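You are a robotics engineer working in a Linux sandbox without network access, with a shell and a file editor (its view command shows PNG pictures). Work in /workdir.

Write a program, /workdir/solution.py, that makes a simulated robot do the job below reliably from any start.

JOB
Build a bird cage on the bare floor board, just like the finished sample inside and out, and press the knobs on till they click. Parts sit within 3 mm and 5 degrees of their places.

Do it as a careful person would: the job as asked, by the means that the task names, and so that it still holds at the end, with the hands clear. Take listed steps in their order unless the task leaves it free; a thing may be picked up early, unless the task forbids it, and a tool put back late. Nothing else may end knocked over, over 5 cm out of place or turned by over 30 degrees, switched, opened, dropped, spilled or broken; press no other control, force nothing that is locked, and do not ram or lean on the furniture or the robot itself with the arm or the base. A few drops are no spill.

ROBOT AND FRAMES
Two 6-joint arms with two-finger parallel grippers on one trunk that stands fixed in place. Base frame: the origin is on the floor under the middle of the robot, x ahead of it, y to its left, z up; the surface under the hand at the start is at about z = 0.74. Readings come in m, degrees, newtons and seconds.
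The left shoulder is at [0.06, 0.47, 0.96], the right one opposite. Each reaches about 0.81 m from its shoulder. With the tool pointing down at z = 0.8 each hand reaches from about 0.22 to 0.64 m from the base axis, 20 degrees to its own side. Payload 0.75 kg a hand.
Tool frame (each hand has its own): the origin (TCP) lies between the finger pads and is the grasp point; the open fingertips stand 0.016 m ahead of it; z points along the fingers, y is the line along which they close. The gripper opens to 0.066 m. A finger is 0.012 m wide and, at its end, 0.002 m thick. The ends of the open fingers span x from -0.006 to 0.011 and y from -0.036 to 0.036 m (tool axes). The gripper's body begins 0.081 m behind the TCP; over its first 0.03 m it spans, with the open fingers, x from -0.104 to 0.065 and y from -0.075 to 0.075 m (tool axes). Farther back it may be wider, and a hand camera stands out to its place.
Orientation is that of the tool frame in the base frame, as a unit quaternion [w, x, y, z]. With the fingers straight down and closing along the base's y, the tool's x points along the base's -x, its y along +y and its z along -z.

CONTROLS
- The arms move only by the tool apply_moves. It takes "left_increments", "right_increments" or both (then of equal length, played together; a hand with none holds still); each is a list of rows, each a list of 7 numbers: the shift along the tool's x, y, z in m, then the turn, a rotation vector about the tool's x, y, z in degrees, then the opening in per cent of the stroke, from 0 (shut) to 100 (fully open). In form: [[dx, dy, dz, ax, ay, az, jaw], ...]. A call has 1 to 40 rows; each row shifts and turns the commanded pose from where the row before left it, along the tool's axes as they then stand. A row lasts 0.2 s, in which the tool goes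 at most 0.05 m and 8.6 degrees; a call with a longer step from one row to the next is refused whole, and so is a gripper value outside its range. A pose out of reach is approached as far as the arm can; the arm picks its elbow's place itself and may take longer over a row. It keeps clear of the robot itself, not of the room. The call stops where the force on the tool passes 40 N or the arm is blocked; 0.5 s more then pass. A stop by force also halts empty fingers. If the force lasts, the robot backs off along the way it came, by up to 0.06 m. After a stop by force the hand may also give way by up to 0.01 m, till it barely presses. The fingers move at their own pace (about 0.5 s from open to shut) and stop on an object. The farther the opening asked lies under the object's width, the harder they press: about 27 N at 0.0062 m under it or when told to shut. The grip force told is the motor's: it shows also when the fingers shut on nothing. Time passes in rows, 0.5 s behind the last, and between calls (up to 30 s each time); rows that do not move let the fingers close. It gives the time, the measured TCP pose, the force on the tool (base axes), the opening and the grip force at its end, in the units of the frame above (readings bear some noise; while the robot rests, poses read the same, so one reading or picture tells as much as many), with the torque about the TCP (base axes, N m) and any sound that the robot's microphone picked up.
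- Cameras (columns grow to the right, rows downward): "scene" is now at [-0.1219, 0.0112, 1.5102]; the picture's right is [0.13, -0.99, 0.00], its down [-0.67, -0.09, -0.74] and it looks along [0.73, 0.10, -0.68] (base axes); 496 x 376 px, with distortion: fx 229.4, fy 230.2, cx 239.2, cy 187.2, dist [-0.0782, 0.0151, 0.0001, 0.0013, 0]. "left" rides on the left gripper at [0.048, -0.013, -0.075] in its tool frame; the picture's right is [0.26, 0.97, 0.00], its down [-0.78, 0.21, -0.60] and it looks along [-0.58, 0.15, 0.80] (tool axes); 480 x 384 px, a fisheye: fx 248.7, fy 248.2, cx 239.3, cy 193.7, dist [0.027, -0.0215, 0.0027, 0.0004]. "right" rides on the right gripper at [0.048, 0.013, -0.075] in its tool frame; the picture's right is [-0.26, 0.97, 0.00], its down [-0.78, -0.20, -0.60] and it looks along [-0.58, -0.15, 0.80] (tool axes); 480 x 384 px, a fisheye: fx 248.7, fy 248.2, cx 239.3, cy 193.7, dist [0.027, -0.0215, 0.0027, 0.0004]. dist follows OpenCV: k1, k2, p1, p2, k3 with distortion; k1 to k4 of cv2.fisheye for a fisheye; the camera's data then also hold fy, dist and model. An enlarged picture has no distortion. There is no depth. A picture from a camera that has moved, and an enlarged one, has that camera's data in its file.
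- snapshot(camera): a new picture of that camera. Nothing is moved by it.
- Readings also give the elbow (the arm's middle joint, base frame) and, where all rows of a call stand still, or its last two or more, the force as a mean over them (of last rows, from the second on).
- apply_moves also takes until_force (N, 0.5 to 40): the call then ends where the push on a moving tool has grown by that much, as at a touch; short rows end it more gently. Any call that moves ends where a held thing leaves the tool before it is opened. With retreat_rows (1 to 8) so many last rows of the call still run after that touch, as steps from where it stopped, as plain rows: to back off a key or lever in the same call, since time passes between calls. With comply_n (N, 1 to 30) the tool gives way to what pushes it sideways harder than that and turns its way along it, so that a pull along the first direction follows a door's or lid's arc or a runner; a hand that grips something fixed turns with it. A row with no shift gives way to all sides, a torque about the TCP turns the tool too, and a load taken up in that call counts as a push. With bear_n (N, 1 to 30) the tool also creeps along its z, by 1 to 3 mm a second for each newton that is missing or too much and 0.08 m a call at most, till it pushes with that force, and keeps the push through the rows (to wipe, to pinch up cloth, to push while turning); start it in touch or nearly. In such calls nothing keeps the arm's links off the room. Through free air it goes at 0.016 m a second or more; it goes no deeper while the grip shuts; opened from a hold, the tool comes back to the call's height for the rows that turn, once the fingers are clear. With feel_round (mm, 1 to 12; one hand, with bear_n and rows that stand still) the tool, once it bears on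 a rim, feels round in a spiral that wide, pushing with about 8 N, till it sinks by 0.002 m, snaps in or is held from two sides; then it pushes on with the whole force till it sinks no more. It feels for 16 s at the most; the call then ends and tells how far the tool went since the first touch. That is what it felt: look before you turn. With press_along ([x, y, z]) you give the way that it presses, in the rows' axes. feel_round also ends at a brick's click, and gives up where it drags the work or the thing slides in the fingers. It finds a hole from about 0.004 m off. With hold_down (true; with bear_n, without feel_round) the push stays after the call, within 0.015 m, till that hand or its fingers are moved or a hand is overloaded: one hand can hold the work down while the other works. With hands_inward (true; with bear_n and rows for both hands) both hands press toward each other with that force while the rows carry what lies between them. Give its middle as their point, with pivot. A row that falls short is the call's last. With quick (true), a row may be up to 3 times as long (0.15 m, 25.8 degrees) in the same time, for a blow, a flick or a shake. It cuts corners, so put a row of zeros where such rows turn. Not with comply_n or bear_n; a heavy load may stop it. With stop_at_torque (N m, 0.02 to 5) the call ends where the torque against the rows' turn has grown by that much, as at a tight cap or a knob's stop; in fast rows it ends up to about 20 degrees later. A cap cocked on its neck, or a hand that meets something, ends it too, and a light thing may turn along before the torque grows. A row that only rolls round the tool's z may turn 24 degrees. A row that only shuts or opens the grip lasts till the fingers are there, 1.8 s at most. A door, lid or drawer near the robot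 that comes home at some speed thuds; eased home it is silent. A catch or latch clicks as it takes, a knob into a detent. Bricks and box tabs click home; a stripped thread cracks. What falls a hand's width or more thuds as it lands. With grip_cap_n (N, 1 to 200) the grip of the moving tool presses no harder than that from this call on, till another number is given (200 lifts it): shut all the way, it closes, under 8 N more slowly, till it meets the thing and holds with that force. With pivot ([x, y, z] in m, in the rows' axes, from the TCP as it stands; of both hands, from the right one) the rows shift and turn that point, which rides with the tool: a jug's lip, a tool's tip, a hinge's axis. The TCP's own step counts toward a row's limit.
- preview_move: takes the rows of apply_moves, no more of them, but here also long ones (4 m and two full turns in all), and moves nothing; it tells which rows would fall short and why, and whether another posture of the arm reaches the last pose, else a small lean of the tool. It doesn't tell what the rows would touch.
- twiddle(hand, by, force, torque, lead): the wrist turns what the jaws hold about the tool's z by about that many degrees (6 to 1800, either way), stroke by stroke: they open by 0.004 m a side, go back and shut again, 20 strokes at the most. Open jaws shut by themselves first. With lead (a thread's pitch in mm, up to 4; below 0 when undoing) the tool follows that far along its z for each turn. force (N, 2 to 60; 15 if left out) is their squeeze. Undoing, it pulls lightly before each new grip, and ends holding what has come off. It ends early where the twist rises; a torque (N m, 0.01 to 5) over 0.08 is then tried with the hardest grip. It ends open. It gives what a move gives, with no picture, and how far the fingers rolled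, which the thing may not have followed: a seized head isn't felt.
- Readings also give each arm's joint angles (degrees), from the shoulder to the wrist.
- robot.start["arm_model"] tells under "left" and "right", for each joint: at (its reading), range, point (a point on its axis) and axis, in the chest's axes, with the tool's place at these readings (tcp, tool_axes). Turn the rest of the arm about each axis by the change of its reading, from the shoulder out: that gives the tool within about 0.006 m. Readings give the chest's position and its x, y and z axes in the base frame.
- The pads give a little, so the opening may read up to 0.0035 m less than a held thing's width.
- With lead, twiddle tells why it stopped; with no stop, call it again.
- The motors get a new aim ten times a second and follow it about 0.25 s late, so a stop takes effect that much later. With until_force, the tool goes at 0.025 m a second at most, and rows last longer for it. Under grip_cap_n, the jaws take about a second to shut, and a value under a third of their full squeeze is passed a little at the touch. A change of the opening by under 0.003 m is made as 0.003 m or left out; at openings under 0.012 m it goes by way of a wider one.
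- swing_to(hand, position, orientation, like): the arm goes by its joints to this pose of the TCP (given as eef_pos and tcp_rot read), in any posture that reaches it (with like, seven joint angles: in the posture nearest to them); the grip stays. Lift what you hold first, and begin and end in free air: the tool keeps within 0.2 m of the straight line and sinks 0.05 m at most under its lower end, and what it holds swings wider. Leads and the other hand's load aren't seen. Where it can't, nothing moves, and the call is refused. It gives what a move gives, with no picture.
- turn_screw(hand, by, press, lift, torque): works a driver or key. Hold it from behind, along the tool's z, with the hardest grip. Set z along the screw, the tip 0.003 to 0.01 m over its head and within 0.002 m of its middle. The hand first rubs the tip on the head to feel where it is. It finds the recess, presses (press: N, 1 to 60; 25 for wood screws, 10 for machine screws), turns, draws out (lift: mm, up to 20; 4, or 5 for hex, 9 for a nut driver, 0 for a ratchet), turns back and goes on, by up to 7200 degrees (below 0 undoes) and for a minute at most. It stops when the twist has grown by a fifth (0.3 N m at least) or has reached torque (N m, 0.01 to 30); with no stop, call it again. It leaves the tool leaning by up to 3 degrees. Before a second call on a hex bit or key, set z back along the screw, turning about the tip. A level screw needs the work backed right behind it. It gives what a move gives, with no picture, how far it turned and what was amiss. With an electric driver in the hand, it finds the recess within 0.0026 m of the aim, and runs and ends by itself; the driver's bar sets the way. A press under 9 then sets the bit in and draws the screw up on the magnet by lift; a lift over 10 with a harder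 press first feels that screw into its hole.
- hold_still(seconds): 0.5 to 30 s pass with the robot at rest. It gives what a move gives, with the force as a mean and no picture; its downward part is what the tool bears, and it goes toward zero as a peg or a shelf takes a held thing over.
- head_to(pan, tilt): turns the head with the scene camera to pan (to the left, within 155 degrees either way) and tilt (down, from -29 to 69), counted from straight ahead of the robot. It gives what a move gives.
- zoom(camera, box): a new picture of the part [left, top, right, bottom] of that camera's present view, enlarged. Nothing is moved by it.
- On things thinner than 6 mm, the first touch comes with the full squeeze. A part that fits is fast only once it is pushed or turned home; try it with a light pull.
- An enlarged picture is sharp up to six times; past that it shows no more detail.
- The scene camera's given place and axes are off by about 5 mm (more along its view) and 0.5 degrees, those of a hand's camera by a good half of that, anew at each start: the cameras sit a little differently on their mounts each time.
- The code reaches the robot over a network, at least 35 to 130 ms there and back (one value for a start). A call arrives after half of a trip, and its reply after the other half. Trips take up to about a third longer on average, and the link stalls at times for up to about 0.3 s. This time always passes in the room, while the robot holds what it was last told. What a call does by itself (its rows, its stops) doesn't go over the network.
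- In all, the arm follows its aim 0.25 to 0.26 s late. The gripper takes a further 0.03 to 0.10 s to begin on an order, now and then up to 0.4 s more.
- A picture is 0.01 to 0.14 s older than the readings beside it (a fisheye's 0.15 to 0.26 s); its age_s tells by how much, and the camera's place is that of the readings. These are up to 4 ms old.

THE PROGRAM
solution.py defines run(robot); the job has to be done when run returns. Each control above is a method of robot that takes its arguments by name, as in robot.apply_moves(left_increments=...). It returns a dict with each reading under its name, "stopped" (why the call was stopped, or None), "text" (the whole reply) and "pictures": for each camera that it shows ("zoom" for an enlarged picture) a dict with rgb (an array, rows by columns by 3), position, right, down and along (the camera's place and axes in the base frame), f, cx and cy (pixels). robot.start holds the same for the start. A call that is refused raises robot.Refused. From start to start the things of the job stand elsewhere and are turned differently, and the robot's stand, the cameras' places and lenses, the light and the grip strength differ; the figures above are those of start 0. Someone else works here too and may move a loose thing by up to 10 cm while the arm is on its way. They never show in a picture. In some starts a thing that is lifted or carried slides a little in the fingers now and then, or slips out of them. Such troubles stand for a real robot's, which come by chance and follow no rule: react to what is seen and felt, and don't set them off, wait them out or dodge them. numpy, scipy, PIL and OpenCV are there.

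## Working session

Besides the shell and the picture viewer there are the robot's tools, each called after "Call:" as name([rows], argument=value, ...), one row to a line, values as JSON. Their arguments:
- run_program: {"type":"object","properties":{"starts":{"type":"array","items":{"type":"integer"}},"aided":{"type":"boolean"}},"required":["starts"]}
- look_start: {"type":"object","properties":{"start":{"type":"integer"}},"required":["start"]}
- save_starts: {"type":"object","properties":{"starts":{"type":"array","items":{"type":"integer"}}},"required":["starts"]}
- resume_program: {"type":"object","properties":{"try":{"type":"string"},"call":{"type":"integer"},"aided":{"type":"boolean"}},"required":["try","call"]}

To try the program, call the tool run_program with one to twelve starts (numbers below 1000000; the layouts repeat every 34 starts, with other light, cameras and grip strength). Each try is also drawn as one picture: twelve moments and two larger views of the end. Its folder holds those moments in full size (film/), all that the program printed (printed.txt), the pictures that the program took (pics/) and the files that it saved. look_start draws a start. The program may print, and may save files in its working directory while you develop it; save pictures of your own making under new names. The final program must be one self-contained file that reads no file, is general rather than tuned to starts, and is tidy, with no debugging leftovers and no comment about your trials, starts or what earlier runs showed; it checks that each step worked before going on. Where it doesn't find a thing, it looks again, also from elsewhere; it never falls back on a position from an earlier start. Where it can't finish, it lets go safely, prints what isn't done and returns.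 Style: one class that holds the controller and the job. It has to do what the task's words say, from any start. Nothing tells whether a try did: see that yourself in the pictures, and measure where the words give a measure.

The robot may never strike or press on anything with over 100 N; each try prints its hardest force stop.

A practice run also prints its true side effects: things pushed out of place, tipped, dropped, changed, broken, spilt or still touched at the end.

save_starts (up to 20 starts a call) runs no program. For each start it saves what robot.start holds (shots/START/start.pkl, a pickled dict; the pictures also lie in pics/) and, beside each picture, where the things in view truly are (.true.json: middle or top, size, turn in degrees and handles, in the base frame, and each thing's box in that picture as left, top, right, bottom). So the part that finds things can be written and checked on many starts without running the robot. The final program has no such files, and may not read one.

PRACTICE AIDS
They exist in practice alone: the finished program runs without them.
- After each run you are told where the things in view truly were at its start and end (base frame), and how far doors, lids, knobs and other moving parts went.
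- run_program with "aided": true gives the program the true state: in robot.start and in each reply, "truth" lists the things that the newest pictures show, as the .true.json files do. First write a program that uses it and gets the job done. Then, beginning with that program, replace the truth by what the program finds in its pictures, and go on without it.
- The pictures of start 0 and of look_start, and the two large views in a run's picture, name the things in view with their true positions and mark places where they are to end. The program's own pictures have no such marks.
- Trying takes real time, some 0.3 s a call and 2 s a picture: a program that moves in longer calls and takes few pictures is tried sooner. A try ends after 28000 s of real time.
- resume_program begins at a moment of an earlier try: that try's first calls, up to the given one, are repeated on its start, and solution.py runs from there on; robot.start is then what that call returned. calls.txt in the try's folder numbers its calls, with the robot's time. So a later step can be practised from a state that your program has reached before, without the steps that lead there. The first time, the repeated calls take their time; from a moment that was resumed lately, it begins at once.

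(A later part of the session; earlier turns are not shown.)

```bash
cd /workdir && ls && wc -l src/*.py && cat mk.sh && cat src/g_plan.py
```

```text
__pycache__
an.py
ba.py
ba_sets.pkl
col.pkl
dev.py
dev_old.py
e1.py
e2.py
e3.py
e4.py
e5.py
e6.py
e7.py
e8.py
e9.py
ed.py
edges.json
lay.py
m.png
mk.sh
mont.py
mounts.pkl
pics
plot.py
reach.py
runs
sh2.sh
shape.json
shots
show.sh
sim_out.txt
sim_time.txt
solution.py
src
src_ctx3
src_ctx5
src_ctx6
src_ctx7
src_old
start0
t1.py
t10.py
t11.py
t12.py
t13.py
t14.py
t2.py
t3.py
t4.py
t5.py
t6.py
t7.py
t8.py
t9.py
t_a.py
t_cons.py
t_cup.py
t_dr.py
t_e.py
t_feas.py
t_fing.py
t_k.py
t_lag.py
t_lag2.py
t_lag3.py
t_lag4.py
t_lag5.py
t_mem.py
t_r.py
t_sim.py
t_when.py
t_x.py
tab.py
tab.txt
tour.pkl
tr.sh
v
   113 src/a_geom.py
   264 src/b_shapes.py
   363 src/c_vision.py
   109 src/d_arm.py
   105 src/d_grips.py
   316 src/e_move.py
   305 src/f_look.py
   317 src/g_plan.py
   499 src/h_job.py
   102 src/kin.py
    10 src/run1.py
     8 src/run2.py
    19 src/run_dev.py
   110 src/z_dev.py
  2640 total
#!/bin/bash
# mk.sh [checkpoint] [steps] : dev build
cd /workdir; cat src/[a-h]_*.py src/z_dev.py > solution.py
python3 - "$@" <<'P' >> solution.py
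import sys,base64,zlib
a=sys.argv[1:]+['','','']
print('CK=%r'%(base64.b64encode(zlib.compress(open(a[0],'rb').read())).decode() if a[0] not in('','-') else None))
print('STEPS=%s'%(a[1] or 999))
print('DROPS=%r'%a[2].split(','))
P
cat src/run_dev.py >> solution.py; python3 -m py_compile solution.py
    # ------------------------------------------------------------ choosing grips and spots

    def stances(self, arm, places, grips, rise):
        """How awkward each grip is at each place, and the joints: backed off, at the place, half risen and risen."""
        tools = places[:, None] @ grips
        joints = self.joints_for(arm, np.stack([tools @ shift(z=-BACK_OFF), tools, shift(z=rise / 2) @ tools,
                                                shift(z=rise) @ tools], 2))
        cost = awkwardness(joints).max(-2)
        cost[np.abs(np.diff(joints, axis=-3)).max((-3, -1)) > 50] = np.inf
        return cost.min(-1), np.take_along_axis(joints, cost.argmin(-1)[..., None, None, None], -2)[..., 0, :]

    def tightness(self, arm, joints, width, opening, obstacles):
        """A cost for each stance that grows as the arm comes near to things."""
        if not len(joints):
            return np.zeros(0)
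        way = np.concatenate([joints, (joints[:, :2] + joints[:, 1:3]) / 2], 1)
        widths = np.tile([opening, opening, width, width, opening, width], len(way))
        gaps = self.gaps(arm, way.reshape(-1, 6), obstacles, widths, 0.018).reshape(len(way), -1)
        gaps = np.minimum(gaps.min(1), gaps[:, 0] / 2)
        return np.where(gaps > 0.0012, (np.maximum(0.009 - gaps, 0) / 0.005) ** 2, np.inf)

    def takes(self, arm, part, how, but=()):
        """The cost of taking a part where it is by each grip, and the stances."""
        (cost,), (joints,) = self.stances(arm, world(part)[None], how.tools, how.lift)
        able, obstacles = np.isfinite(cost), self.obstacles(arm, [part, *but], other_arm=False)
        cost[able] += how.costs[able] + self.tightness(arm, joints[able], how.width, how.opening, obstacles)
        return cost + self.chance.uniform(0, min(self.setbacks, 3), len(cost)), joints  # after failures, try other grips

    def offers(self, part, how):
        """For each arm that can take a part, or already holds it, the grips with their costs and stances."""
        for arm in self.arms:
            if arm.held is part:
                return [(arm, inv(part.local)[None], np.zeros(1), arm.joints[None])]
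        found = [(arm, *self.takes(arm, part, how)) for arm in self.arms if not arm.held]
        return [(arm, how.tools[np.isfinite(cost)], cost[np.isfinite(cost)], joints[np.isfinite(cost), 0])
                for arm, cost, joints in found if np.isfinite(cost).any()]

    def plan(self, part, how, offers, goals, rise, extra=0.0, but=None, besides=()):
        """The best of the offered grips to take a part to one of the goals, each of which may cost extra."""
        best = SimpleNamespace(cost=np.inf, part=part)
        for arm, grips, taking, take in offers if len(goals) else ():
            obstacles = boxes_of([thing for thing in [*self.things, *besides] if thing not in (part, but)])
            putting, put_down = self.stances(arm, shift(z=how.drop) @ goals, grips, rise - how.drop)
            total = putting + taking + np.reshape(extra, (-1, 1))
            order = np.argsort(total, axis=None)[:min(np.isfinite(total).sum(), 1500)]
            for first in range(0, len(order), 20):
                goal, grip = np.unravel_index(order[first:first + 20], total.shape)
                if total[goal[0], grip[0]] > best.cost:
                    break
                cost = total[goal, grip] + self.tightness(arm, put_down[goal, grip], how.width, how.width + 0.01, obstacles)
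                k = cost.argmin()
                if cost[k] < best.cost:
                    best = SimpleNamespace(cost=cost[k], arm=arm, part=part, how=how, grip=grips[grip[k]],
                                           goal=goals[goal[k]], start=world(part).copy(), place=None,
                                           take=take[grip[k]], hover=put_down[goal[k], grip[k], 3])
        return best

    @staticmethod
    def goals(place, board):
        """The poses that look the same as a part in its place, on a board with the given pose."""
        return board @ place.local @ about(2, np.arange(0, 360, place.symmetry))

    def plans_for(self, part, places):
        """A plan to take the part to each of the places."""
        how, plans = HANDLING[part.kind], []
        offers = self.offers(part, how)
        for place in places:
            goals = self.goals(place, world(self.board))[:None if place.kind == part.kind else 0]
            plans.append(self.plan(part, how, offers, goals, how.depth + HOVER, but=place.part))
            plans[-1].place = place
        return plans

    def share_out(self, parts, places):
        """The plans that bring the parts to the places at the least cost, and that cost."""
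        plans = [self.plans_for(part, places) for part in parts]
        cost = np.reshape([min(plan.cost, 20) + 99 * (plan.part.kind != plan.place.kind) for row in plans for plan in row],
                          (len(parts), len(places)))
        pairs = linear_sum_assignment(cost)
        return [plans[i][j] for i, j in zip(*pairs)], cost[pairs].sum()

    @staticmethod
    @contextmanager
    def supposing(moves):
        """Suppose for a while that parts have gone to other poses."""
        before = [(part, part.local) for part, _ in moves]
        for part, T in moves:
            put(part, T)
        yield
        for part, local in before:
            part.local = local

    def first_of(self, parts, places):
        """The plan to go on with: the one after which the rest is easiest."""
        def outlook(plan):
            with self.supposing([(plan.part, plan.goal)]):
                return 1.2 * plan.cost + self.share_out([part for part in parts if part is not plan.part],
                                                        [place for place in places if place is not plan.place])[1]

        plans = self.share_out(parts, places)[0]
        return min([plan for plan in plans if np.isfinite(plan.cost)], key=outlook, default=plans[0])

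    def placing(self, arm, place, boards):
        """How awkward each grip is at a place, for each pose of the board."""
        how = HANDLING[place.kind]
        goals = [shift(z=how.drop) @ self.goals(place, board)[::max(1, 45 // place.symmetry)] for board in boards]
        return np.array([self.stances(arm, poses, how.tools, how.depth + HOVER - how.drop)[0].min(0) for poses in goals])

    def puts(self, arm, part, places):
        """The cost of putting a part in the easiest of the places by each grip."""
        how = HANDLING[part.kind]
        goals = np.concatenate([self.goals(place, world(self.board))[::max(1, 90 // place.symmetry)] for place in places])
        cost, joints = self.stances(arm, shift(z=how.drop) @ goals, how.tools, how.depth + HOVER - how.drop)
        able, obstacles = np.isfinite(cost), self.obstacles(arm, [part], other_arm=False)
        cost[able] += self.tightness(arm, joints[able], how.width, how.width + 0.01, obstacles)
        return cost.min(0) + how.costs

    def plan_handover(self, part, places):
        """A plan for one hand to hold a part out to the other, which takes it to a place or else hands it back."""
        usual, best = HANDLING[part.kind], SimpleNamespace(cost=np.inf)
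        middle = middle_of(part)
        poses = np.array([pose(self.chance.uniform((0.3, -0.15, 0.88), (0.5, 0.15, 1.15)), turn) @ pose(-middle)
                          for turn in Rotation.from_quat(self.chance.standard_normal((700, 4))).as_matrix()])
        obstacles = boxes_of([thing for thing in self.things if thing is not part])
        poses = poses[self.room(part, poses, obstacles) > 0.05]
        puts = {arm.name: self.puts(arm, part, places) for arm in self.arms}
        for how in handlings(part.kind):
            for giver, grips, taking, take in self.offers(part, how):
                taker, first = self.other(giver), np.argsort(taking)[:16]
                gaps = np.array([hand_gaps(grip, how, usual.tools, usual) for grip in grips[first]])
                pairs = (taking[first, None] + np.minimum(puts[taker.name], puts[giver.name].min() + usual.costs + 5)
                         + np.where(gaps > 0.001, ((0.02 - gaps) / 0.012) ** 2, np.inf))
                for i, j in zip(*np.unravel_index(np.argsort(pairs, axis=None)[:40], pairs.shape)):
                    if pairs[i, j] >= best.cost:
                        break
                    both = (grips[first[i]], usual.tools[j])
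                    (giving, give), (getting, get) = [self.stances(arm, poses, grip[None], 0)
                                                      for arm, grip in zip((giver, taker), both)]
                    levers = sum(length(poses[:, :2, :3] @ (grip[:3, 3] - middle)) for grip in both)
                    total = (pairs[i, j] + giving[:, 0] + getting[:, 0] + 6 * levers
                             + 0.4 * length(np.nan_to_num(give[:, 0, 1] - take[first[i]]) * JOINT_SWEEP))
                    for k in np.argsort(total)[:6]:
                        if total[k] < best.cost and self.may_meet(giver, give[k, 0], get[k, 0], usual.opening, obstacles):
                            onward = SimpleNamespace(cost=0, arm=taker, part=part, how=usual, grip=both[1], start=poses[k],
                                                     take=get[k, 0, 0])
                            best = SimpleNamespace(cost=total[k], arm=giver, part=part, how=how, grip=both[0], onward=onward,
                                                   start=world(part).copy(), take=take[first[i]], hover=give[k, 0, 1])
        return best

    def may_meet(self, giver, give, get, opening, obstacles):
        """Whether two arms in these stances are clear of the things and, but for their fingers, of each other."""
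        (ours, halves), (theirs, _) = [self.arm_boxes(arm, joints[:2], opening)
                                       for arm, joints in ((giver, give), (self.other(giver), get))]
        fingers = sum(len(finger.shape.halves) for finger in giver.fingers)
        return all(least_gaps(one, halves, obstacles).min() > 0.03
                   and least_gaps(one[:, :-fingers], halves[:-fingers], heaped(two, halves)).min() > 0.02
                   for one, two in ((ours, theirs), (theirs, ours)))

    def onward(self, kind, spots, board, handover=np.inf):
        """How awkward it is to take a part from each of the spots to a place, on a board with the given pose."""
        how, cost = HANDLING[kind], np.full(len(spots), 12.0)
        for arm in self.arms if len(spots) else ():
            placing = np.min([self.placing(arm, place, [board])[0] for place in self.places
                              if place.kind == kind and not place.part], 0) + how.costs
            cost = np.minimum(cost, (self.stances(arm, spots, how.tools, how.lift)[0] + np.minimum(placing, handover)).min(1))
        return cost

    @staticmethod
    def room(thing, poses, obstacles):
        """The gap between a thing in each pose and some boxes."""
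        return least_gaps(poses[:, None] @ thing.shape.middles, thing.shape.halves, obstacles, False, 0.12)

    def on_table(self, poses, points):
        """How far inside the table's front edge the points lie, at the least, for each pose."""
        spots = poses @ np.c_[points, np.ones(len(points))].T
        return (spots[:, 0] - self.edge(spots[:, 1])).min(1)

    def plan_aside(self, part, way=(), anyhow=False):
        """A plan to lay a part on a free spot, out of the way of the cage, from where it can go to its place."""
        spots = np.array([flat(*spot, 0, yaw) for *spot, yaw in
                          self.chance.uniform((0.27, -0.52, 0), (0.68, 0.55, 360), (2500, 3))])
        spots = spots @ (fallen_poses(part, len(spots), self.chance) if anyhow else RESTS[part.kind])
        spots[:100, :2, 3] = world(part)[:2, 3]
        room = self.room(part, spots, boxes_of([thing for thing in self.things + self.missing() if thing is not part]))
        room = np.minimum(room, self.room(part, spots, swept(self.board, [self.site])) - 0.04)
        room = np.minimum(room, self.room(part, spots, way)) if len(way) else room
        inside = self.on_table(spots, corners([frame("", kind=part.kind)]))
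        good = np.flatnonzero((room > 0.018) & (inside > 0.02))[:300]
        extra = (self.onward(part.kind, spots[good], self.site) + (np.maximum(0.08 - room[good], 0) / 0.04) ** 2
                 + np.maximum(0.05 - inside[good], 0) / 0.03 + 2 * length(spots[good, :2, 3] - world(part)[:2, 3]))
        if anyhow:
            extra = 100 * (spots[good, 2, :3] @ middle_of(part) + spots[good, 2, 3])
        cage = [frame("cage", self.site, kind="cage")] * (part.kind == "knob" and not anyhow)  # it stands by then
        return cheapest(self.plan(part, how, self.offers(part, how), spots[good], how.lift, extra, besides=cage)
                        for how in handlings(part.kind))

    def hardship(self, knob, moves):
        """How hard a knob is to take after parts have gone to other poses."""
        with self.supposing(moves):
            return min(self.takes(arm, knob, how)[0].min() for arm in self.arms for how in handlings("knob"))

    def plan_clearing(self):
        """A plan to lay aside a knob that the cage would hem in; None if there is nothing to gain."""
        parts, places = [sorted((thing for thing in group if thing.kind != "knob"), key=lambda thing: thing.kind)
                         for group in (self.parts, self.places)]
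        built = [(part, world(place)) for part, place in zip(parts, places)]
        for knob in self.loose_and_small():
            later = self.hardship(knob, built) if knob.kind == "knob" else 0
            if later > 2 and later > self.hardship(knob, []) + 0.3:
                plan = self.plan_aside(knob)
                if np.isfinite(plan.cost) and self.hardship(knob, built + [(knob, plan.goal)]) + 0.7 < later:
                    return plan
        return None

    def loose_and_small(self):
        return [part for part in self.parts if part in self.things and part.parent is None and part.kind in ("knob", "cup")]

    def sweep(self, thing, goal, how=None):
        """Poses along which a thing can be dragged to a goal, the small things in that way, and a cost."""
        small, start = self.loose_and_small(), world(thing)
        large = boxes_of([other for other in self.things if other not in small and not rides_on(other, thing)])
        twist, count = difference(goal, start), 60
        vias = twist * self.chance.uniform(0, 1, (count, 2))[:, [0, 0, 0, 1, 1, 1]]
        vias[:, :2] += self.chance.normal(0, 0.045, (count, 2))
        vias[0] = twist / 2
        paths = np.array([[nudged(start, t) for t in np.vstack([np.linspace(0, via, 9), np.linspace(via, twist, 9)[1:]])]
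                          for via in vias])
        poses = paths.reshape(-1, 4, 4)
        room = self.room(thing, poses, large).reshape(count, -1)
        hits = np.array([self.room(thing, poses, boxes_of([other])).reshape(count, -1)[:, 1:].min(1) < 0.01 for other in small])
        cost = (np.maximum(np.minimum(room[:, 0] - 0.002, 0.012) - room.min(1), 0) / 0.003 + np.sum(hits, 0)
                + 3 * (length(vias[:, :2]) + length(vias[:, :2] - twist[:2])))
        cost += 100 * np.maximum(0.06 - self.on_table(poses, np.zeros((1, 3))).reshape(count, -1).min(1), 0)
        if how:
            awkward = np.min([(self.stances(arm, poses, how.tools, how.lift)[0] + how.costs).min(1) for arm in self.arms], 0)
            cost += 0.5 * np.minimum(awkward, 8).reshape(count, -1).max(1)
        k = cost.argmin()
        return SimpleNamespace(path=paths[k], cost=cost[k], in_way=[other for other, hit in zip(small, hits) if hit[k]])

    def best_site(self, thing, poses, cost):
        """Of the poses with their costs, the best one to drag a thing to."""
        cost = cost + 0.6 * sum(self.room(thing, poses, boxes_of([other])) < 0.01 for other in self.loose_and_small())
        return poses[min(np.argsort(cost)[:8], key=lambda k: cost[k] + 0.5 * self.sweep(thing, poses[k]).cost)]

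    def free_sites(self, thing, poses, feet):
        """Those of the poses in which a thing is clear of the other large things, with its feet on the table."""
        small = self.loose_and_small()
        large = boxes_of([other for other in self.things if other not in small and not rides_on(other, thing)])
        poses = poses[(self.room(thing, poses, large) > 0.02) & (self.on_table(poses, feet) > 0.006)]
        if not len(poses):
            raise RuntimeError(f"there is no room for the {thing.name} within reach")
        return poses

    def building_site(self):
        """A pose of the board in which the arms reach all its places."""
        boards = np.array([flat(x, y, 0, yaw) @ RESTS["board"] for x in np.arange(0.36, 0.5, 0.02)
                           for y in np.arange(-0.1, 0.19, 0.025) for yaw in range(0, 360, 15)])
        boards = self.free_sites(self.board, boards, FEET)
        boards = boards[np.argsort(boards[:, 0, 3] + 0.3 * np.abs(boards[:, 1, 3] - 0.04))[:260]]
        cost = (0.8 + self.pulls ** 2 / 6) * length(rotvec(boards @ inv(world(self.board))))
        for kind in sorted({place.kind for place in self.places}):
            how, parts = HANDLING[kind], [part for part in self.parts if part.kind == kind and part in self.things]
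            # Taking a part is counted no dearer than laying it aside first.
            taking = [np.min([how.costs + 4] + [self.takes(arm, part, how, self.parts)[0] for part in parts], 0)
                      for arm in self.arms]
            for place in self.places:
                if place.kind == kind and kind != "cup":
                    cost += np.minimum(15, np.min([(self.placing(arm, place, boards) + grips).min(1)
                                                   for arm, grips in zip(self.arms, taking)], 0))
        return self.best_site(self.board, boards, cost)

    def rack_site(self, part):
        """A pose of its rack from which a part can go to its place more easily; None if there is none."""
        rack, spread = part.parent, np.array([0.04, 0.04, 0, 0, 0, 15 * DEG])
        racks = np.array([nudged(world(rack), twist) for twist in self.chance.standard_normal((400, 6)) * spread])
        racks = self.free_sites(rack, racks, corners([frame("", kind=rack.kind)]) * 0.7)
        away = np.array([self.displacement(T, rack.home) for T in racks])
        now, *cost = self.onward(part.kind, np.array([world(part), *racks @ part.local]), world(self.board), 4)
        return self.best_site(rack, racks, cost + away + (away > 1)) if min(cost + away) + 1.5 < now else None

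    def pinch_site(self):
        """A pose to which the board can be hooked, without turning, to be pinched more easily; None if there is none."""
        how, steps = HANDLING["board"], np.arange(-0.2, 0.21, 0.02)
        boards = self.free_sites(self.board, np.array([shift(x, y) for x in steps for y in steps]) @ world(self.board), FEET)
        away, cost = length(boards[:, :2, 3] - self.site[:2, 3]), []
        for T in [world(self.board), *boards[np.argsort(away)[:80]]]:
            with self.supposing([(self.board, T)]):
                cost.append(min(self.takes(arm, self.board, how, self.loose_and_small())[0].min() for arm in self.arms))
        if min(cost) + 2 < cost[0]:
            return self.best_site(self.board, boards[np.argsort(away)[:80]], cost[1:] + 10 * np.sort(away)[:80])
        return None

    @staticmethod
    def displacement(T, home):
        """How far a rack stands from its own pose; up to 1, it may be left so."""
        off = difference(T, home)
        return max(length(off[:3]) / 0.03, length(off[3:]) / (15 * DEG))

    def plan_pull(self, thing, how, path):
        """The arm and grip that drag a thing best, and farthest, along a path."""
        best = SimpleNamespace(cost=np.inf)
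        for arm in self.arms:
            awkward, joints = self.stances(arm, path, how.tools, how.lift)
            awkward[1:][np.abs(np.diff(joints[:, :, 1], axis=0)).max(-1) > 30] = np.inf
            cost = np.maximum.accumulate(awkward) + how.costs + np.linspace(10, 0, len(path))[:, None]
            cost[:2] = np.inf
            obstacles = self.obstacles(arm, self.group_of(thing), other_arm=False)
            taking = self.takes(arm, thing, how)[0]
            for grip in np.argsort(cost.min(0) + taking)[:25]:
                able = np.isfinite(np.maximum.accumulate(awkward[:, grip]))
                tight = np.full(len(path), np.inf)
                tight[able] = self.tightness(arm, joints[able, grip], how.width, how.width, obstacles)
                total = cost[:, grip] + np.maximum.accumulate(tight) + taking[grip]
                if total.min() < best.cost:
                    best = SimpleNamespace(cost=total.min(), arm=arm, part=thing, how=how, grip=how.tools[grip],
                                           start=path[0], take=joints[0, grip, 0], path=path[1:total.argmin() + 1])
        return best
```

```bash
cd /workdir && cat src/h_job.py
```

```text
    # ------------------------------------------------------------ taking and putting down

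    def confirm(self, thing):
        """Look at a thing that should be about where it is believed to be, and at what it stands with."""
        for arm in self.arms:
            if arm.held is thing:
                return self.sight(arm, [samples(thing)], 1)
        lead = thing.parent or thing
        group = [thing] + [other for other in self.group_of(lead) if other is not thing and other in self.things]
        rolls = lead.kind == "knob" and lies(lead)
        loosen(self.belief, lead, (1.5, 1.5, 0), (0, 0, 5 if rolls else 0.5))
        views = self.views_of(samples(thing), [thing], 0.03)
        if rolls:
            good = self.best_of([thing], spun(thing, world(thing), 45), views, (4, 4, 0), (0, 0, 15), 0.45)
        else:
            good = self.match(views, group).good
        if not good and thing in self.loose_and_small():
            self.forget(thing)
            self.find(thing, views[::-1])
            good = thing in self.things
        elif not good and thing is lead and thing.kind in RESTS:
            self.forget(thing)
        elif not good and (thing is lead or self.match(views, group[1:], 0.6).good):
            self.lose(thing)
        if not good:
            raise RuntimeError(f"the {thing.name} isn't where it was")
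        return None

    def approach(self, plan):
        """Bring the open fingers to just before their grip."""
        if not self.other(plan.arm).held:
            self.park(self.other(plan.arm))
        plan.arm.opening = plan.how.opening
        self.set_jaws(plan.arm, plan.how.opening, plan.how.squeeze)
        self.travel(plan.arm, plan.take)

    def reach(self, plan):
        """Bring the fingers round a thing, after a last look at it."""
        arm, part = plan.arm, plan.part
        self.approach(plan)
        self.confirm(part)
        moved = difference(world(part) @ plan.grip, plan.start @ plan.grip)
        if length(moved[:3]) > 0.012 or length(moved[3:]) > 20 * DEG:
            raise RuntimeError(f"the {part.name} has moved")
        grip = world(part) @ plan.grip
        self.slide(arm, grip @ shift(z=-0.6 * BACK_OFF), grip)
        if not self.settle(arm, grip, [PINCH], 0.0012) and length(difference(world(arm.tool), grip)[:3]) > 0.004:
            raise RuntimeError(f"the fingers don't get round the {part.name}")

    def settle(self, arm, tool, points, tolerance, tries=3):
        """Correct the arm until points of the tool's frame are where they would be with the tool at this pose."""
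        for attempt in range(tries + 1):
            if np.abs((apply(world(arm.tool), points) - apply(tool, points)) * (1, 1, 0.5)).max() < tolerance:
                return True
            if attempt < tries:
                self.slide(arm, tool, pace=0.1)
        return False

    def take(self, plan):
        """Grip a part and lift it, or take it over from the other hand, unless it is held already."""
        arm, giver, part, how = plan.arm, self.other(plan.arm), plan.part, plan.how
        if arm.held is part:
            return
        self.reach(plan)
        if how.by_tips:
            self.slide(arm, shift(z=-0.006) @ world(arm.tool), pace=0.1, touching=True)  # down onto what it lies on
        self.set_jaws(arm, 0)
        if not -0.008 < arm.width - how.width < 0.007 or arm.width < 0.001:
            raise RuntimeError(f"the fingers missed the {part.name}")
        attach(part, arm.tool)
        arm.held, arm.grip_width = part, arm.width
        # The pads square the part up and centre it between them.
        off = difference(pose(-PINCH) @ part.local @ plan.grip @ pose(PINCH), np.eye(4)) * (1, 0, 1, 0, 1, 0)
        part.local = pose(PINCH + off[:3], rot(off[3:])) @ pose(-PINCH) @ inv(plan.grip)
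        self.slacken(arm, 3, afresh=True)
        if giver.held is part:
            giver.held = None
            self.let_go(giver, giver.opening)
        else:
            self.slide(arm, shift(z=how.lift) @ world(arm.tool), pace=0.25, touching=True)
            self.withdraw(arm)

    def hand_over(self, plan):
        self.setbacks += 1  # a detour, which must not go on for ever
        self.take(plan)
        self.travel(plan.arm, plan.hover)
        self.take(plan.onward)
        self.park(plan.arm)

    def slacken(self, arm, scale, afresh=False):
        """Allow for the held part to have slid and turned between the pads."""
        T = world(arm.tool)
        loosen(self.belief, arm.held, scale * np.array((0.5, 0.15, 0.5)), scale * np.array((0.25, 0.8, 0.25)), T, afresh,
               apply(T, PINCH))

    def sight(self, arm, patches, slack):
        """See the held part anew together with the cage, round each patch of points."""
        part, cage = arm.held, self.group_of(self.board)
        views = [view for points in patches for view in self.views_of(points, [part, *cage])]
        memory, best, score = remember(self.belief), None, 0
        for turn, scale in ((0, slack), (0, 5), (0, 12), (20, 10), (-20, 10), (40, 10), (-40, 10)):
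            part.local = pose(PINCH) @ about(1, turn) @ pose(-PINCH) @ part.local
            self.slacken(arm, scale)
            if scale > slack:
                self.match(views, [part])
            result = self.match(views, [part, *cage])
            if result.good and result.match[part.name] > score + 0.04 + abs(turn) / 300:
                best, score = remember(self.belief), result.match[part.name]
            recall(self.belief, memory)
            if score > 1.5 * fair_match(part):
                break
        if not best:
            raise RuntimeError(f"the {part.name} isn't seen in the fingers")
        recall(self.belief, best)

    @staticmethod
    def tool_for(arm, T):
        """The tool's pose that brings the held part to this one."""
        return T @ inv(arm.held.local)

    def let_go(self, arm, width):
        """Open the fingers a little and back off along them."""
        if arm.held:
            attach(arm.held, None)
            arm.held = None
        arm.opening = width
        self.set_jaws(arm, width)
        self.slide(arm, world(arm.tool) @ shift(z=-BACK_OFF), touching=True)

    def put_down(self, plan):
        goal = plan.goal @ plan.grip
        self.travel(plan.arm, plan.hover)
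        self.slide(plan.arm, shift(z=0.008) @ goal, shift(z=0.0005) @ goal, pace=0.25, touching=True)
        self.let_go(plan.arm, plan.how.opening)

    def lay_aside(self, plan):
        part = plan.part
        self.take(plan)
        self.put_down(plan)
        T = world(part)
        yaw = heading(T[:, 2] if part.kind == "knob" else T[:, 0])
        put(part, flat(*centre(part)[:2], 0, yaw) @ RESTS[part.kind])
        loosen(self.belief, part, (3, 3, 0), (0, 0, 4), afresh=True)
        self.confirm(part)

    # ------------------------------------------------------------ dragging

    def pull(self, plan):
        """Drag the board or a rack along the plan's path."""
        arm, thing = plan.arm, plan.part
        self.reach(plan)
        hooked = plan.how.opening < plan.how.width
        self.set_jaws(arm, plan.how.width + 0.008 if hooked else 0)
        grip = inv(world(thing)) @ world(arm.tool)
        tools = shift(z=-0.009 * hooked) @ plan.path @ grip  # a hook has to bear down, or it rides out of the recess
        end = tools[-1]
        self.slide(arm, shift(z=-0.009 * hooked) @ world(arm.tool), *tools, pace=0.4, touching=True)
        beyond = nudged(end, difference(end, world(arm.tool)) * (1, 1, 0, 0, 0, 1))  # the soft arm trails under the load
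        if self.line(arm, beyond) is not None:
            self.slide(arm, beyond, pace=0.3, touching=True)
        self.slide(arm, world(arm.tool), touching=True)
        T, pivot = world(arm.tool) @ inv(grip), world(arm.tool)[:3, 3]
        put(thing, flat(*T[:2, 3], 0, heading(T[:, 0])) @ RESTS[thing.kind])
        self.let_go(arm, plan.how.opening)
        slips = pose(pivot) @ about(2, np.arange(-40, 41, 10)) @ pose(-pivot) @ world(thing)
        if not self.best_of(self.group_of(thing), slips, self.views_of(samples(thing), [thing], 0.04), (5, 5, 0), (0, 0, 4)):
            self.forget(thing)

    def drag(self, thing, how, goal):
        """Lay a thing that is in the way aside, or else pull the board or a rack toward a goal."""
        sweep = self.sweep(thing, goal, how)
        plan = cheapest(self.plan_aside(part, swept(thing, sweep.path)) for part in sweep.in_way)
        if np.isfinite(plan.cost):
            return self.lay_aside(plan)
        # What stays in the way gets shoved along, so it must not come near the table's edge.
        safe = np.cumprod(self.on_table(sweep.path, samples(thing, np.eye(4))) > 0.08) if sweep.in_way else 1
        plan = self.plan_pull(thing, how, sweep.path[:None if np.all(safe) else max(safe.sum(), 2)])
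        self.pulls += 1
        if not np.isfinite(plan.cost):
            raise RuntimeError(f"the {thing.name} can't be dragged within reach")
        self.pull(plan)
        for part in sweep.in_way:
            self.forget(part)
        return None

    def move_board(self):
        """Bring the board nearer to its site; if that takes many pulls, settle for a site with less turning."""
        if self.pulls in (5, 8, 11):
            self.site = self.building_site()
        nearer = pose(self.site[:3, 3], world(self.board)) if self.setbacks % 3 == 2 else self.pinch_site()
        if nearer is None:
            self.drag(self.board, HANDLING["board"], self.site)
        else:
            self.drag(self.board, HANDLING["hooked board"], nearer)

    # ------------------------------------------------------------ fitting the parts

    def watch(self, arm, points, depth):
        """Bring the other hand's camera to where it sees the points from the side, clear of the arm's way."""
        way = [swept(part, [shift(z=-depth - HOVER) @ world(part) @ shift(z=z) for z in (0, -BACK_OFF)])
               for part in arm.body[-3:]]

        def aslant(ways, _):
            return 2 * np.abs(ways[:, 0]) + 4 * np.abs(ways[:, 2] + 0.55)

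        self.go_to_see(self.other(arm), points, preference=aslant, but=[arm.held, self.board],
                       keep_off=[np.concatenate(boxes) for boxes in zip(*way)])

    def beside_pegs(self, arm, plan):
        """Joint angles that hold a wall a little to one side of its place over the posts, clear of their pegs."""
        tools = [pose(0.022 * side * plan.goal[:3, 1]) @ self.links_at(arm, plan.hover)[6] for side in (1, -1)]
        joints = self.joints_for(arm, np.array(tools))[:, int(plan.hover[4] < 0)]
        return joints[np.nan_to_num(awkwardness(joints), nan=np.inf).argmin()]

    def home_of(self, part, seated):
        """A part's pose when it is seated so on the board; the roof and the knobs go where their pegs stand."""
        T = world(self.board) @ seated
        if part.kind in ("roof", "knob"):
            pegs = np.array([apply(world(post), UP * PEG_TOP * MM)[:2] for post in self.placed("post")])
            T[:2, 3] = pegs.mean(0) if part.kind == "roof" else pegs[length(pegs - T[:2, 3]).argmin()]
        return T

    def fit_part(self, plan):
        """Take a part and put it in its place on the board."""
        arm, part, how = plan.arm, plan.part, plan.how
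        seated = inv(world(self.board)) @ plan.goal
        self.take(plan)
        self.travel(arm, self.beside_pegs(arm, plan) if "wall" in part.kind else plan.hover)
        mouth = apply(shift(z=how.depth) @ world(self.board) @ seated, feet_of(part))
        self.watch(arm, mouth, how.depth - how.drop)
        loosen(self.belief, self.board, (0.7, 0.7, 0), (0, 0, 0.3))
        self.sight(arm, [np.vstack([mouth, samples(part)])], 1)
        slid = difference(inv(part.local), plan.grip)
        if length(slid[:3]) > 0.008 or length(slid[3:]) > 10 * DEG:
            raise RuntimeError(f"the {part.name} has slid in the fingers")
        if "wall" in part.kind:
            self.thread_wall(arm, seated)
        else:
            self.plug(arm, seated, how.depth, mouth)
        self.slide(arm, self.tool_for(arm, shift(z=how.drop) @ self.home_of(part, seated)), pace=0.2, touching=True)
        self.let_go(arm, how.width + 0.01)
        self.seat(part, self.board, self.home_of(part, seated))
        plan.place.part, self.setbacks = part, 0
        self.confirm(part)

    def plug(self, arm, seated, depth, mouth):
        """Start the held part in its socket or on its pegs: try a short way, and look whether it has gone in."""
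        part, feet = arm.held, feet_of(arm.held)

        def tool_at(height, aside=(0, 0)):
            return self.tool_for(arm, shift(*np.multiply(aside, MM), depth + height * MM) @ self.home_of(part, seated))

        def look(slack):
            self.sight(arm, [np.vstack([mouth, samples(part)])] + [mouth] * (part.kind in ("post", "perch")), slack)
            return apply(world(part), feet)[:, 2].max() - mouth[0, 2]

        for miss in ((0, 0), (0, 0), (1, 1), (-1, -1), (1, -1), (-1, 1), (0, 0)):
            self.slide(arm, tool_at(4, miss), pace=0.2)
            look(0.3)
            self.settle(arm, tool_at(3, miss), apply(part.local, feet), 0.0008)
            self.slide(arm, tool_at(-7, miss), pace=0.12, touching=True)
            loosen(self.belief, self.board, (0.3, 0.3, 0), (0, 0, 0.1))
            height = look(2)
            off = inv(world(self.board) @ seated) @ world(part)
            print("   plug off", round(height / MM, 1), off[:3, 3] / MM, rotvec(off) / DEG, "tool", difference(world(arm.tool), tool_at(-7))[:3] / MM)
            if height < -0.0035:
                return
            self.slide(arm, shift(z=0.012) @ world(arm.tool), pace=0.2, touching=True)
        raise RuntimeError(f"the {part.name} doesn't go in")

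    def thread_wall(self, arm, seated):
        """Bring the held wall into the grooves of its two posts, one corner after the other, and stand it level."""
        wall = arm.held
        half = wall.shape.halves[0, 0]
        feet = np.array([(-half, 0, 0), (half, 0, 0)])
        posts = [min(self.placed("post"), key=lambda post: length(post.local[:3, 3] - foot)) for foot in apply(seated, feet)]
        sides = [np.rint(post.local[:3, :3].T @ inward) for post, inward in zip(posts, (seated[:3, 0], -seated[:3, 0]))]

        def grooves():
            """The ends of the grooves' floors at the posts' tops, in the frame of the wall's place."""
            return np.array([apply(inv(seated) @ post.local, (GROOVE_FLOOR * side + UP * POST_HEIGHT) * MM)
                             for post, side in zip(posts, sides)])

        def tool_at(heights, along=0.0, across=(0, 0)):
            """In mm: the corners' heights over the posts, the shift along the wall, and each corner's shift across."""
            ends = mouths + MM * np.c_[(0, 0), across, heights]
            way = unit(ends[1] - ends[0])
            side = unit(np.cross(UP, way))
            axes = np.array([way, side, np.cross(way, side)]).T
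            return self.tool_for(arm, world(self.board) @ seated @ pose(ends.mean(0) + along * MM * way, axes))

        def look(slack, sway):
            """How far each corner stands clear of its groove's floor, aside from its middle, and above it (mm)."""
            for post in posts:
                loosen(self.belief, post, (0.1, 0.1, 0), (sway, sway, 0.3), world(post))
            self.sight(arm, [end + CUBE * 0.008 for end in apply(world(self.board) @ seated, grooves())], slack)
            offs = (apply(inv(world(self.board) @ seated) @ world(wall), feet) - grooves()) * [(1, 1, 1), (-1, 1, 1)] / MM
            print("   corners", offs.ravel(), "posts", (grooves() - mouths)[:, :2].ravel() / MM)
            return offs

        mouths, entered = grooves(), 0
        self.slide(arm, tool_at((HOVER / MM, HOVER / MM)), pace=0.15)
        for miss in (0, 0, 0, 0, 0.6, -0.6, 0, 1.2, -1.2, 0.6, -0.6, 0, 0):
            heights, along, across = (((3, 11), 1.3, (miss, 0)), ((-5, 3), -0.9, (0, miss)))[entered]
            self.slide(arm, tool_at(heights, along, across), pace=0.1, touching=bool(entered))
            look(0.3, 0.3)
            mouths[entered:] = grooves()[entered:]
            self.settle(arm, tool_at(heights, along, across), apply(wall.local, feet[[entered]]), 0.0006, 4)
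            self.slide(arm, tool_at(np.subtract(heights, 8), along, across), pace=0.08, touching=True)
            entered = int(np.sum(np.cumprod(look(1.5, 0.6)[:, 2] < -2)))
            if entered == 2:
                self.slide(arm, tool_at((-18, -18)), pace=0.1, touching=True)
                offs = look(1.5, 0.6)
                # A corner that has missed its groove runs down the post's face and pushes the posts apart.
                if offs[:, 0].sum() < 3.2 and np.abs(offs[:, 1]).max() < 2.2 and offs[:, 2].max() < -10:
                    return
                self.slide(arm, tool_at((6, 6)), pace=0.15, touching=True)
                entered = 0
        raise RuntimeError(f"the {wall.name} doesn't go into its grooves")

    def placed(self, kind):
        return [place.part for place in self.places if place.kind == kind and place.part]

    def press(self, place):
        """Push on a knob with the fingertips, harder each time, until it is heard to click."""
        knob, how, clicks = place.part, HANDLING["pressed knob"], self.clicks
        place.tries += 1
        plan = self.plan(knob, how, self.offers(knob, how), world(knob)[None], how.lift)
        if not np.isfinite(plan.cost):
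            raise RuntimeError(f"no hand gets at the {knob.name} to press it")
        arm = plan.arm
        self.approach(plan)
        self.confirm(knob)
        top = world(knob) @ plan.grip
        self.slide(arm, shift(z=0.004) @ top)
        self.settle(arm, shift(z=0.003) @ top, [PINCH], 0.0008)
        self.slide(arm, shift(z=-0.001) @ top, pace=0.08, touching=True)
        for force in (22, 29, 36):
            if self.clicks > clicks or self.slide(arm, shift(z=-0.003) @ top, pace=0.02, force=-force * UP, touching=True):
                break
            print("   press", force, difference(world(arm.tool), top)[:3] / MM, self.last[arm.name + "_force"])
        place.fast = self.clicks > clicks
        self.slide(arm, shift(z=0.006) @ top, pace=0.05, touching=True)
        self.let_go(arm, how.opening)

    def lean_of(self, place):
        """The upright pose of the post in this place, and how far its peg is seen to stand off from there."""
        post = place.part
        upright = min(self.goals(place, world(self.board)), key=lambda T: length(difference(T, world(post))[3:]))
        around = apply(upright, (CUBE * (20, 20, 50) + UP * (POST_HEIGHT - 20)) * MM)
        views = self.views_of(around, self.group_of(self.board))
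        if not self.best_of([post], [upright], views, 0.3, (0.6, 0.6, 2), 0.74):
            leans = [upright @ about(2, way) @ shift(x=0.01) @ about(1, angle) @ shift(x=-0.01) @ about(2, -way)
                     for angle in (0, 3, 6, 9, 13) for way in np.linspace(0, 360, 2 * angle + 1, endpoint=False)]
            if not self.best_of([post], leans, views, 0.5, (1.2, 1.2, 2)):
                self.seat(post, self.board, upright)
        return upright, apply(inv(upright) @ world(post), UP * PEG_TOP * MM)[:2]

    def leaning_post(self):
        """A plan to take a post that has jammed askew by its peg and stand it up; None if all stand upright."""
        for arm in self.arms:
            self.park(arm)
        self.confirm(self.board)
        leans = [(place, *self.lean_of(place)) for place in self.places if place.kind == "post"]
        print("   leans", np.array([lean[2] for lean in leans]).ravel() / MM)
        for place, upright, off in sorted(leans, key=lambda lean: (lean[0].tries, -length(lean[2]))):
            if length(off) > 0.0025 and place.tries < 4:
                how = handling("post", 8, 20, [(0, 0, PEG_TOP - 8)], heading(off) + np.array((-120, -90, -60, 60, 90, 120)),
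                               range(0, 76, 15), leaning(20, 80), lift=5)
                plan = self.plan(place.part, how, self.offers(place.part, how), upright[None], how.lift)
                if np.isfinite(plan.cost):
                    place.tries += 1
                    loosen(self.belief, place.part, 0.3, (0.7, 0.7, 1), upright)
                    return plan
        return None

    def straighten(self, plan):
        arm, post = plan.arm, plan.part
        self.reach(plan)
        self.set_jaws(arm, 0)
        self.slide(arm, plan.goal @ inv(world(post)) @ world(arm.tool), pace=0.12, touching=True)
        self.seat(post, self.board, plan.goal)
        self.let_go(arm, plan.how.opening)

    # ------------------------------------------------------------ the job

    def next_step(self):
        """Do the next thing that is to be done."""
        held = [arm.held for arm in self.arms if arm.held]
        if self.board not in self.things:
            raise RuntimeError("the board isn't found")
        for arm in self.arms:
            if len(arm.visited) < 4:
                return self.calibrate(arm)
        if self.site is None:
            self.search()
            self.site = self.building_site()
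            for rack in self.racks:
                rack.home = world(rack).copy()
        if not any(place.part for place in self.places) and not held:
            if self.displacement(world(self.board), self.site) > 0.3 + 0.06 * self.pulls:
                return self.move_board()
            plan = self.plan_clearing()
            if plan:
                return self.lay_aside(plan)
        for rack in self.racks:
            emptied = all(part.parent is self.board for part in self.parts if part.rack is rack)
            if emptied and rack.kind in HANDLING and self.displacement(world(rack), rack.home) > 1.2 and not held:
                return self.drag(rack, HANDLING[rack.kind], rack.home)
        for place in self.places:
            if place.part and not place.fast and place.tries < 3 and not held:
                return self.press(place)
        places = next(filter(None, ([place for place in self.places if place.kind in stage and not place.part]
                                    for stage in STAGES)))
        if "wall" in places[0].kind or places[0].kind == "roof":
            plan = self.leaning_post()
            if plan:
                return self.straighten(plan)
        parts = held or [part for part in self.parts if part in self.things and part.parent is not self.board
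                         and any(place.kind == part.kind for place in places)]
        if not parts:
            self.gather()
            self.search()
            raise RuntimeError(f"no {places[0].kind} was at hand")
        plan = self.first_of([part for part in parts if part.parent is None] or parts, places)
        if plan.cost > 3 and plan.part.kind in RESTS:
            aside = self.plan_aside(plan.part)
            if aside.cost < plan.cost + 1:
                with self.supposing([(plan.part, aside.goal)]):
                    later = cheapest(self.plans_for(plan.part, places)).cost
                if later + 2 < plan.cost:
                    return self.lay_aside(aside)
        if plan.cost > 6:
            passing = self.plan_handover(plan.part, [place for place in places if place.kind == plan.part.kind])
            rack = plan.part.parent
            if min(plan.cost, passing.cost) > 8 and rack and rack.kind in HANDLING:
                nearer = self.rack_site(plan.part)
                if nearer is not None:
                    return self.drag(rack, HANDLING[rack.kind], nearer)
            if passing.cost + 3 < plan.cost:
                return self.hand_over(passing)
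        if not np.isfinite(plan.cost):
            if plan.part.parent is None:
                self.lose(plan.part)
            raise RuntimeError(f"the {plan.part.name} can't be brought to its place")
        return self.fit_part(plan)

    def withdraw(self, arm):
        """Lift what a hand holds out of where it sticks, or else open the fingers and back them off."""
        if arm.held:
            rises = np.array([shift(z=z) for z in np.arange(0, 0.2, 0.01)])
            clear = self.room(arm.held, rises @ world(arm.held), self.obstacles(arm, other_arm=False)) > 0.001
            if not clear[0]:
                self.slide(arm, shift(z=0.01) @ rises[clear.argmax()] @ world(arm.tool), pace=0.2, touching=True)
        elif self.gaps(arm, arm.joints[None], self.obstacles(arm))[0] < 0.008 or arm.jaw == 0:
            self.let_go(arm, arm.opening)

    def attempt(self, step, *arguments):
        """Run a step, and tell whether it worked."""
        try:
            step(*arguments)
        except (RuntimeError, ValueError, self.robot.Refused) as trouble:
            print(trouble)
            return False
        return True

    def recover(self):
        """Get the hands clear after a step has failed."""
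        self.setbacks += 1
        for arm in self.arms:
            self.attempt(self.withdraw, arm)
            if not arm.held:
                self.attempt(self.park, arm)

    def retire(self, arm):
        """Lay down what a hand still holds, and take the arm away."""
        if arm.held:
            plan = self.plan_aside(arm.held, anyhow=True)
            if not np.isfinite(plan.cost):
                raise RuntimeError(f"there is no spot to lay the {arm.held.name} down")
            self.put_down(plan)
        self.park(arm)

    def build(self):
        self.look_round()
        for _ in range(90):
            if self.setbacks > 10 or all(place.part and (place.fast or place.tries >= 3) for place in self.places):
                break
            if not (self.attempt(self.review) and self.attempt(self.next_step)):
                self.recover()
        for arm in self.arms:
            if not self.attempt(self.retire, arm):
                self.attempt(self.withdraw, arm)
                self.attempt(self.retire, arm)
        undone = [f"a {place.kind} isn't in its place" if not place.part else f"the {place.part.name} hasn't clicked"
                  for place in self.places if not (place.part and place.fast)]
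        print("Not done: " + "; ".join(undone) if undone else "The cage is built.")
```

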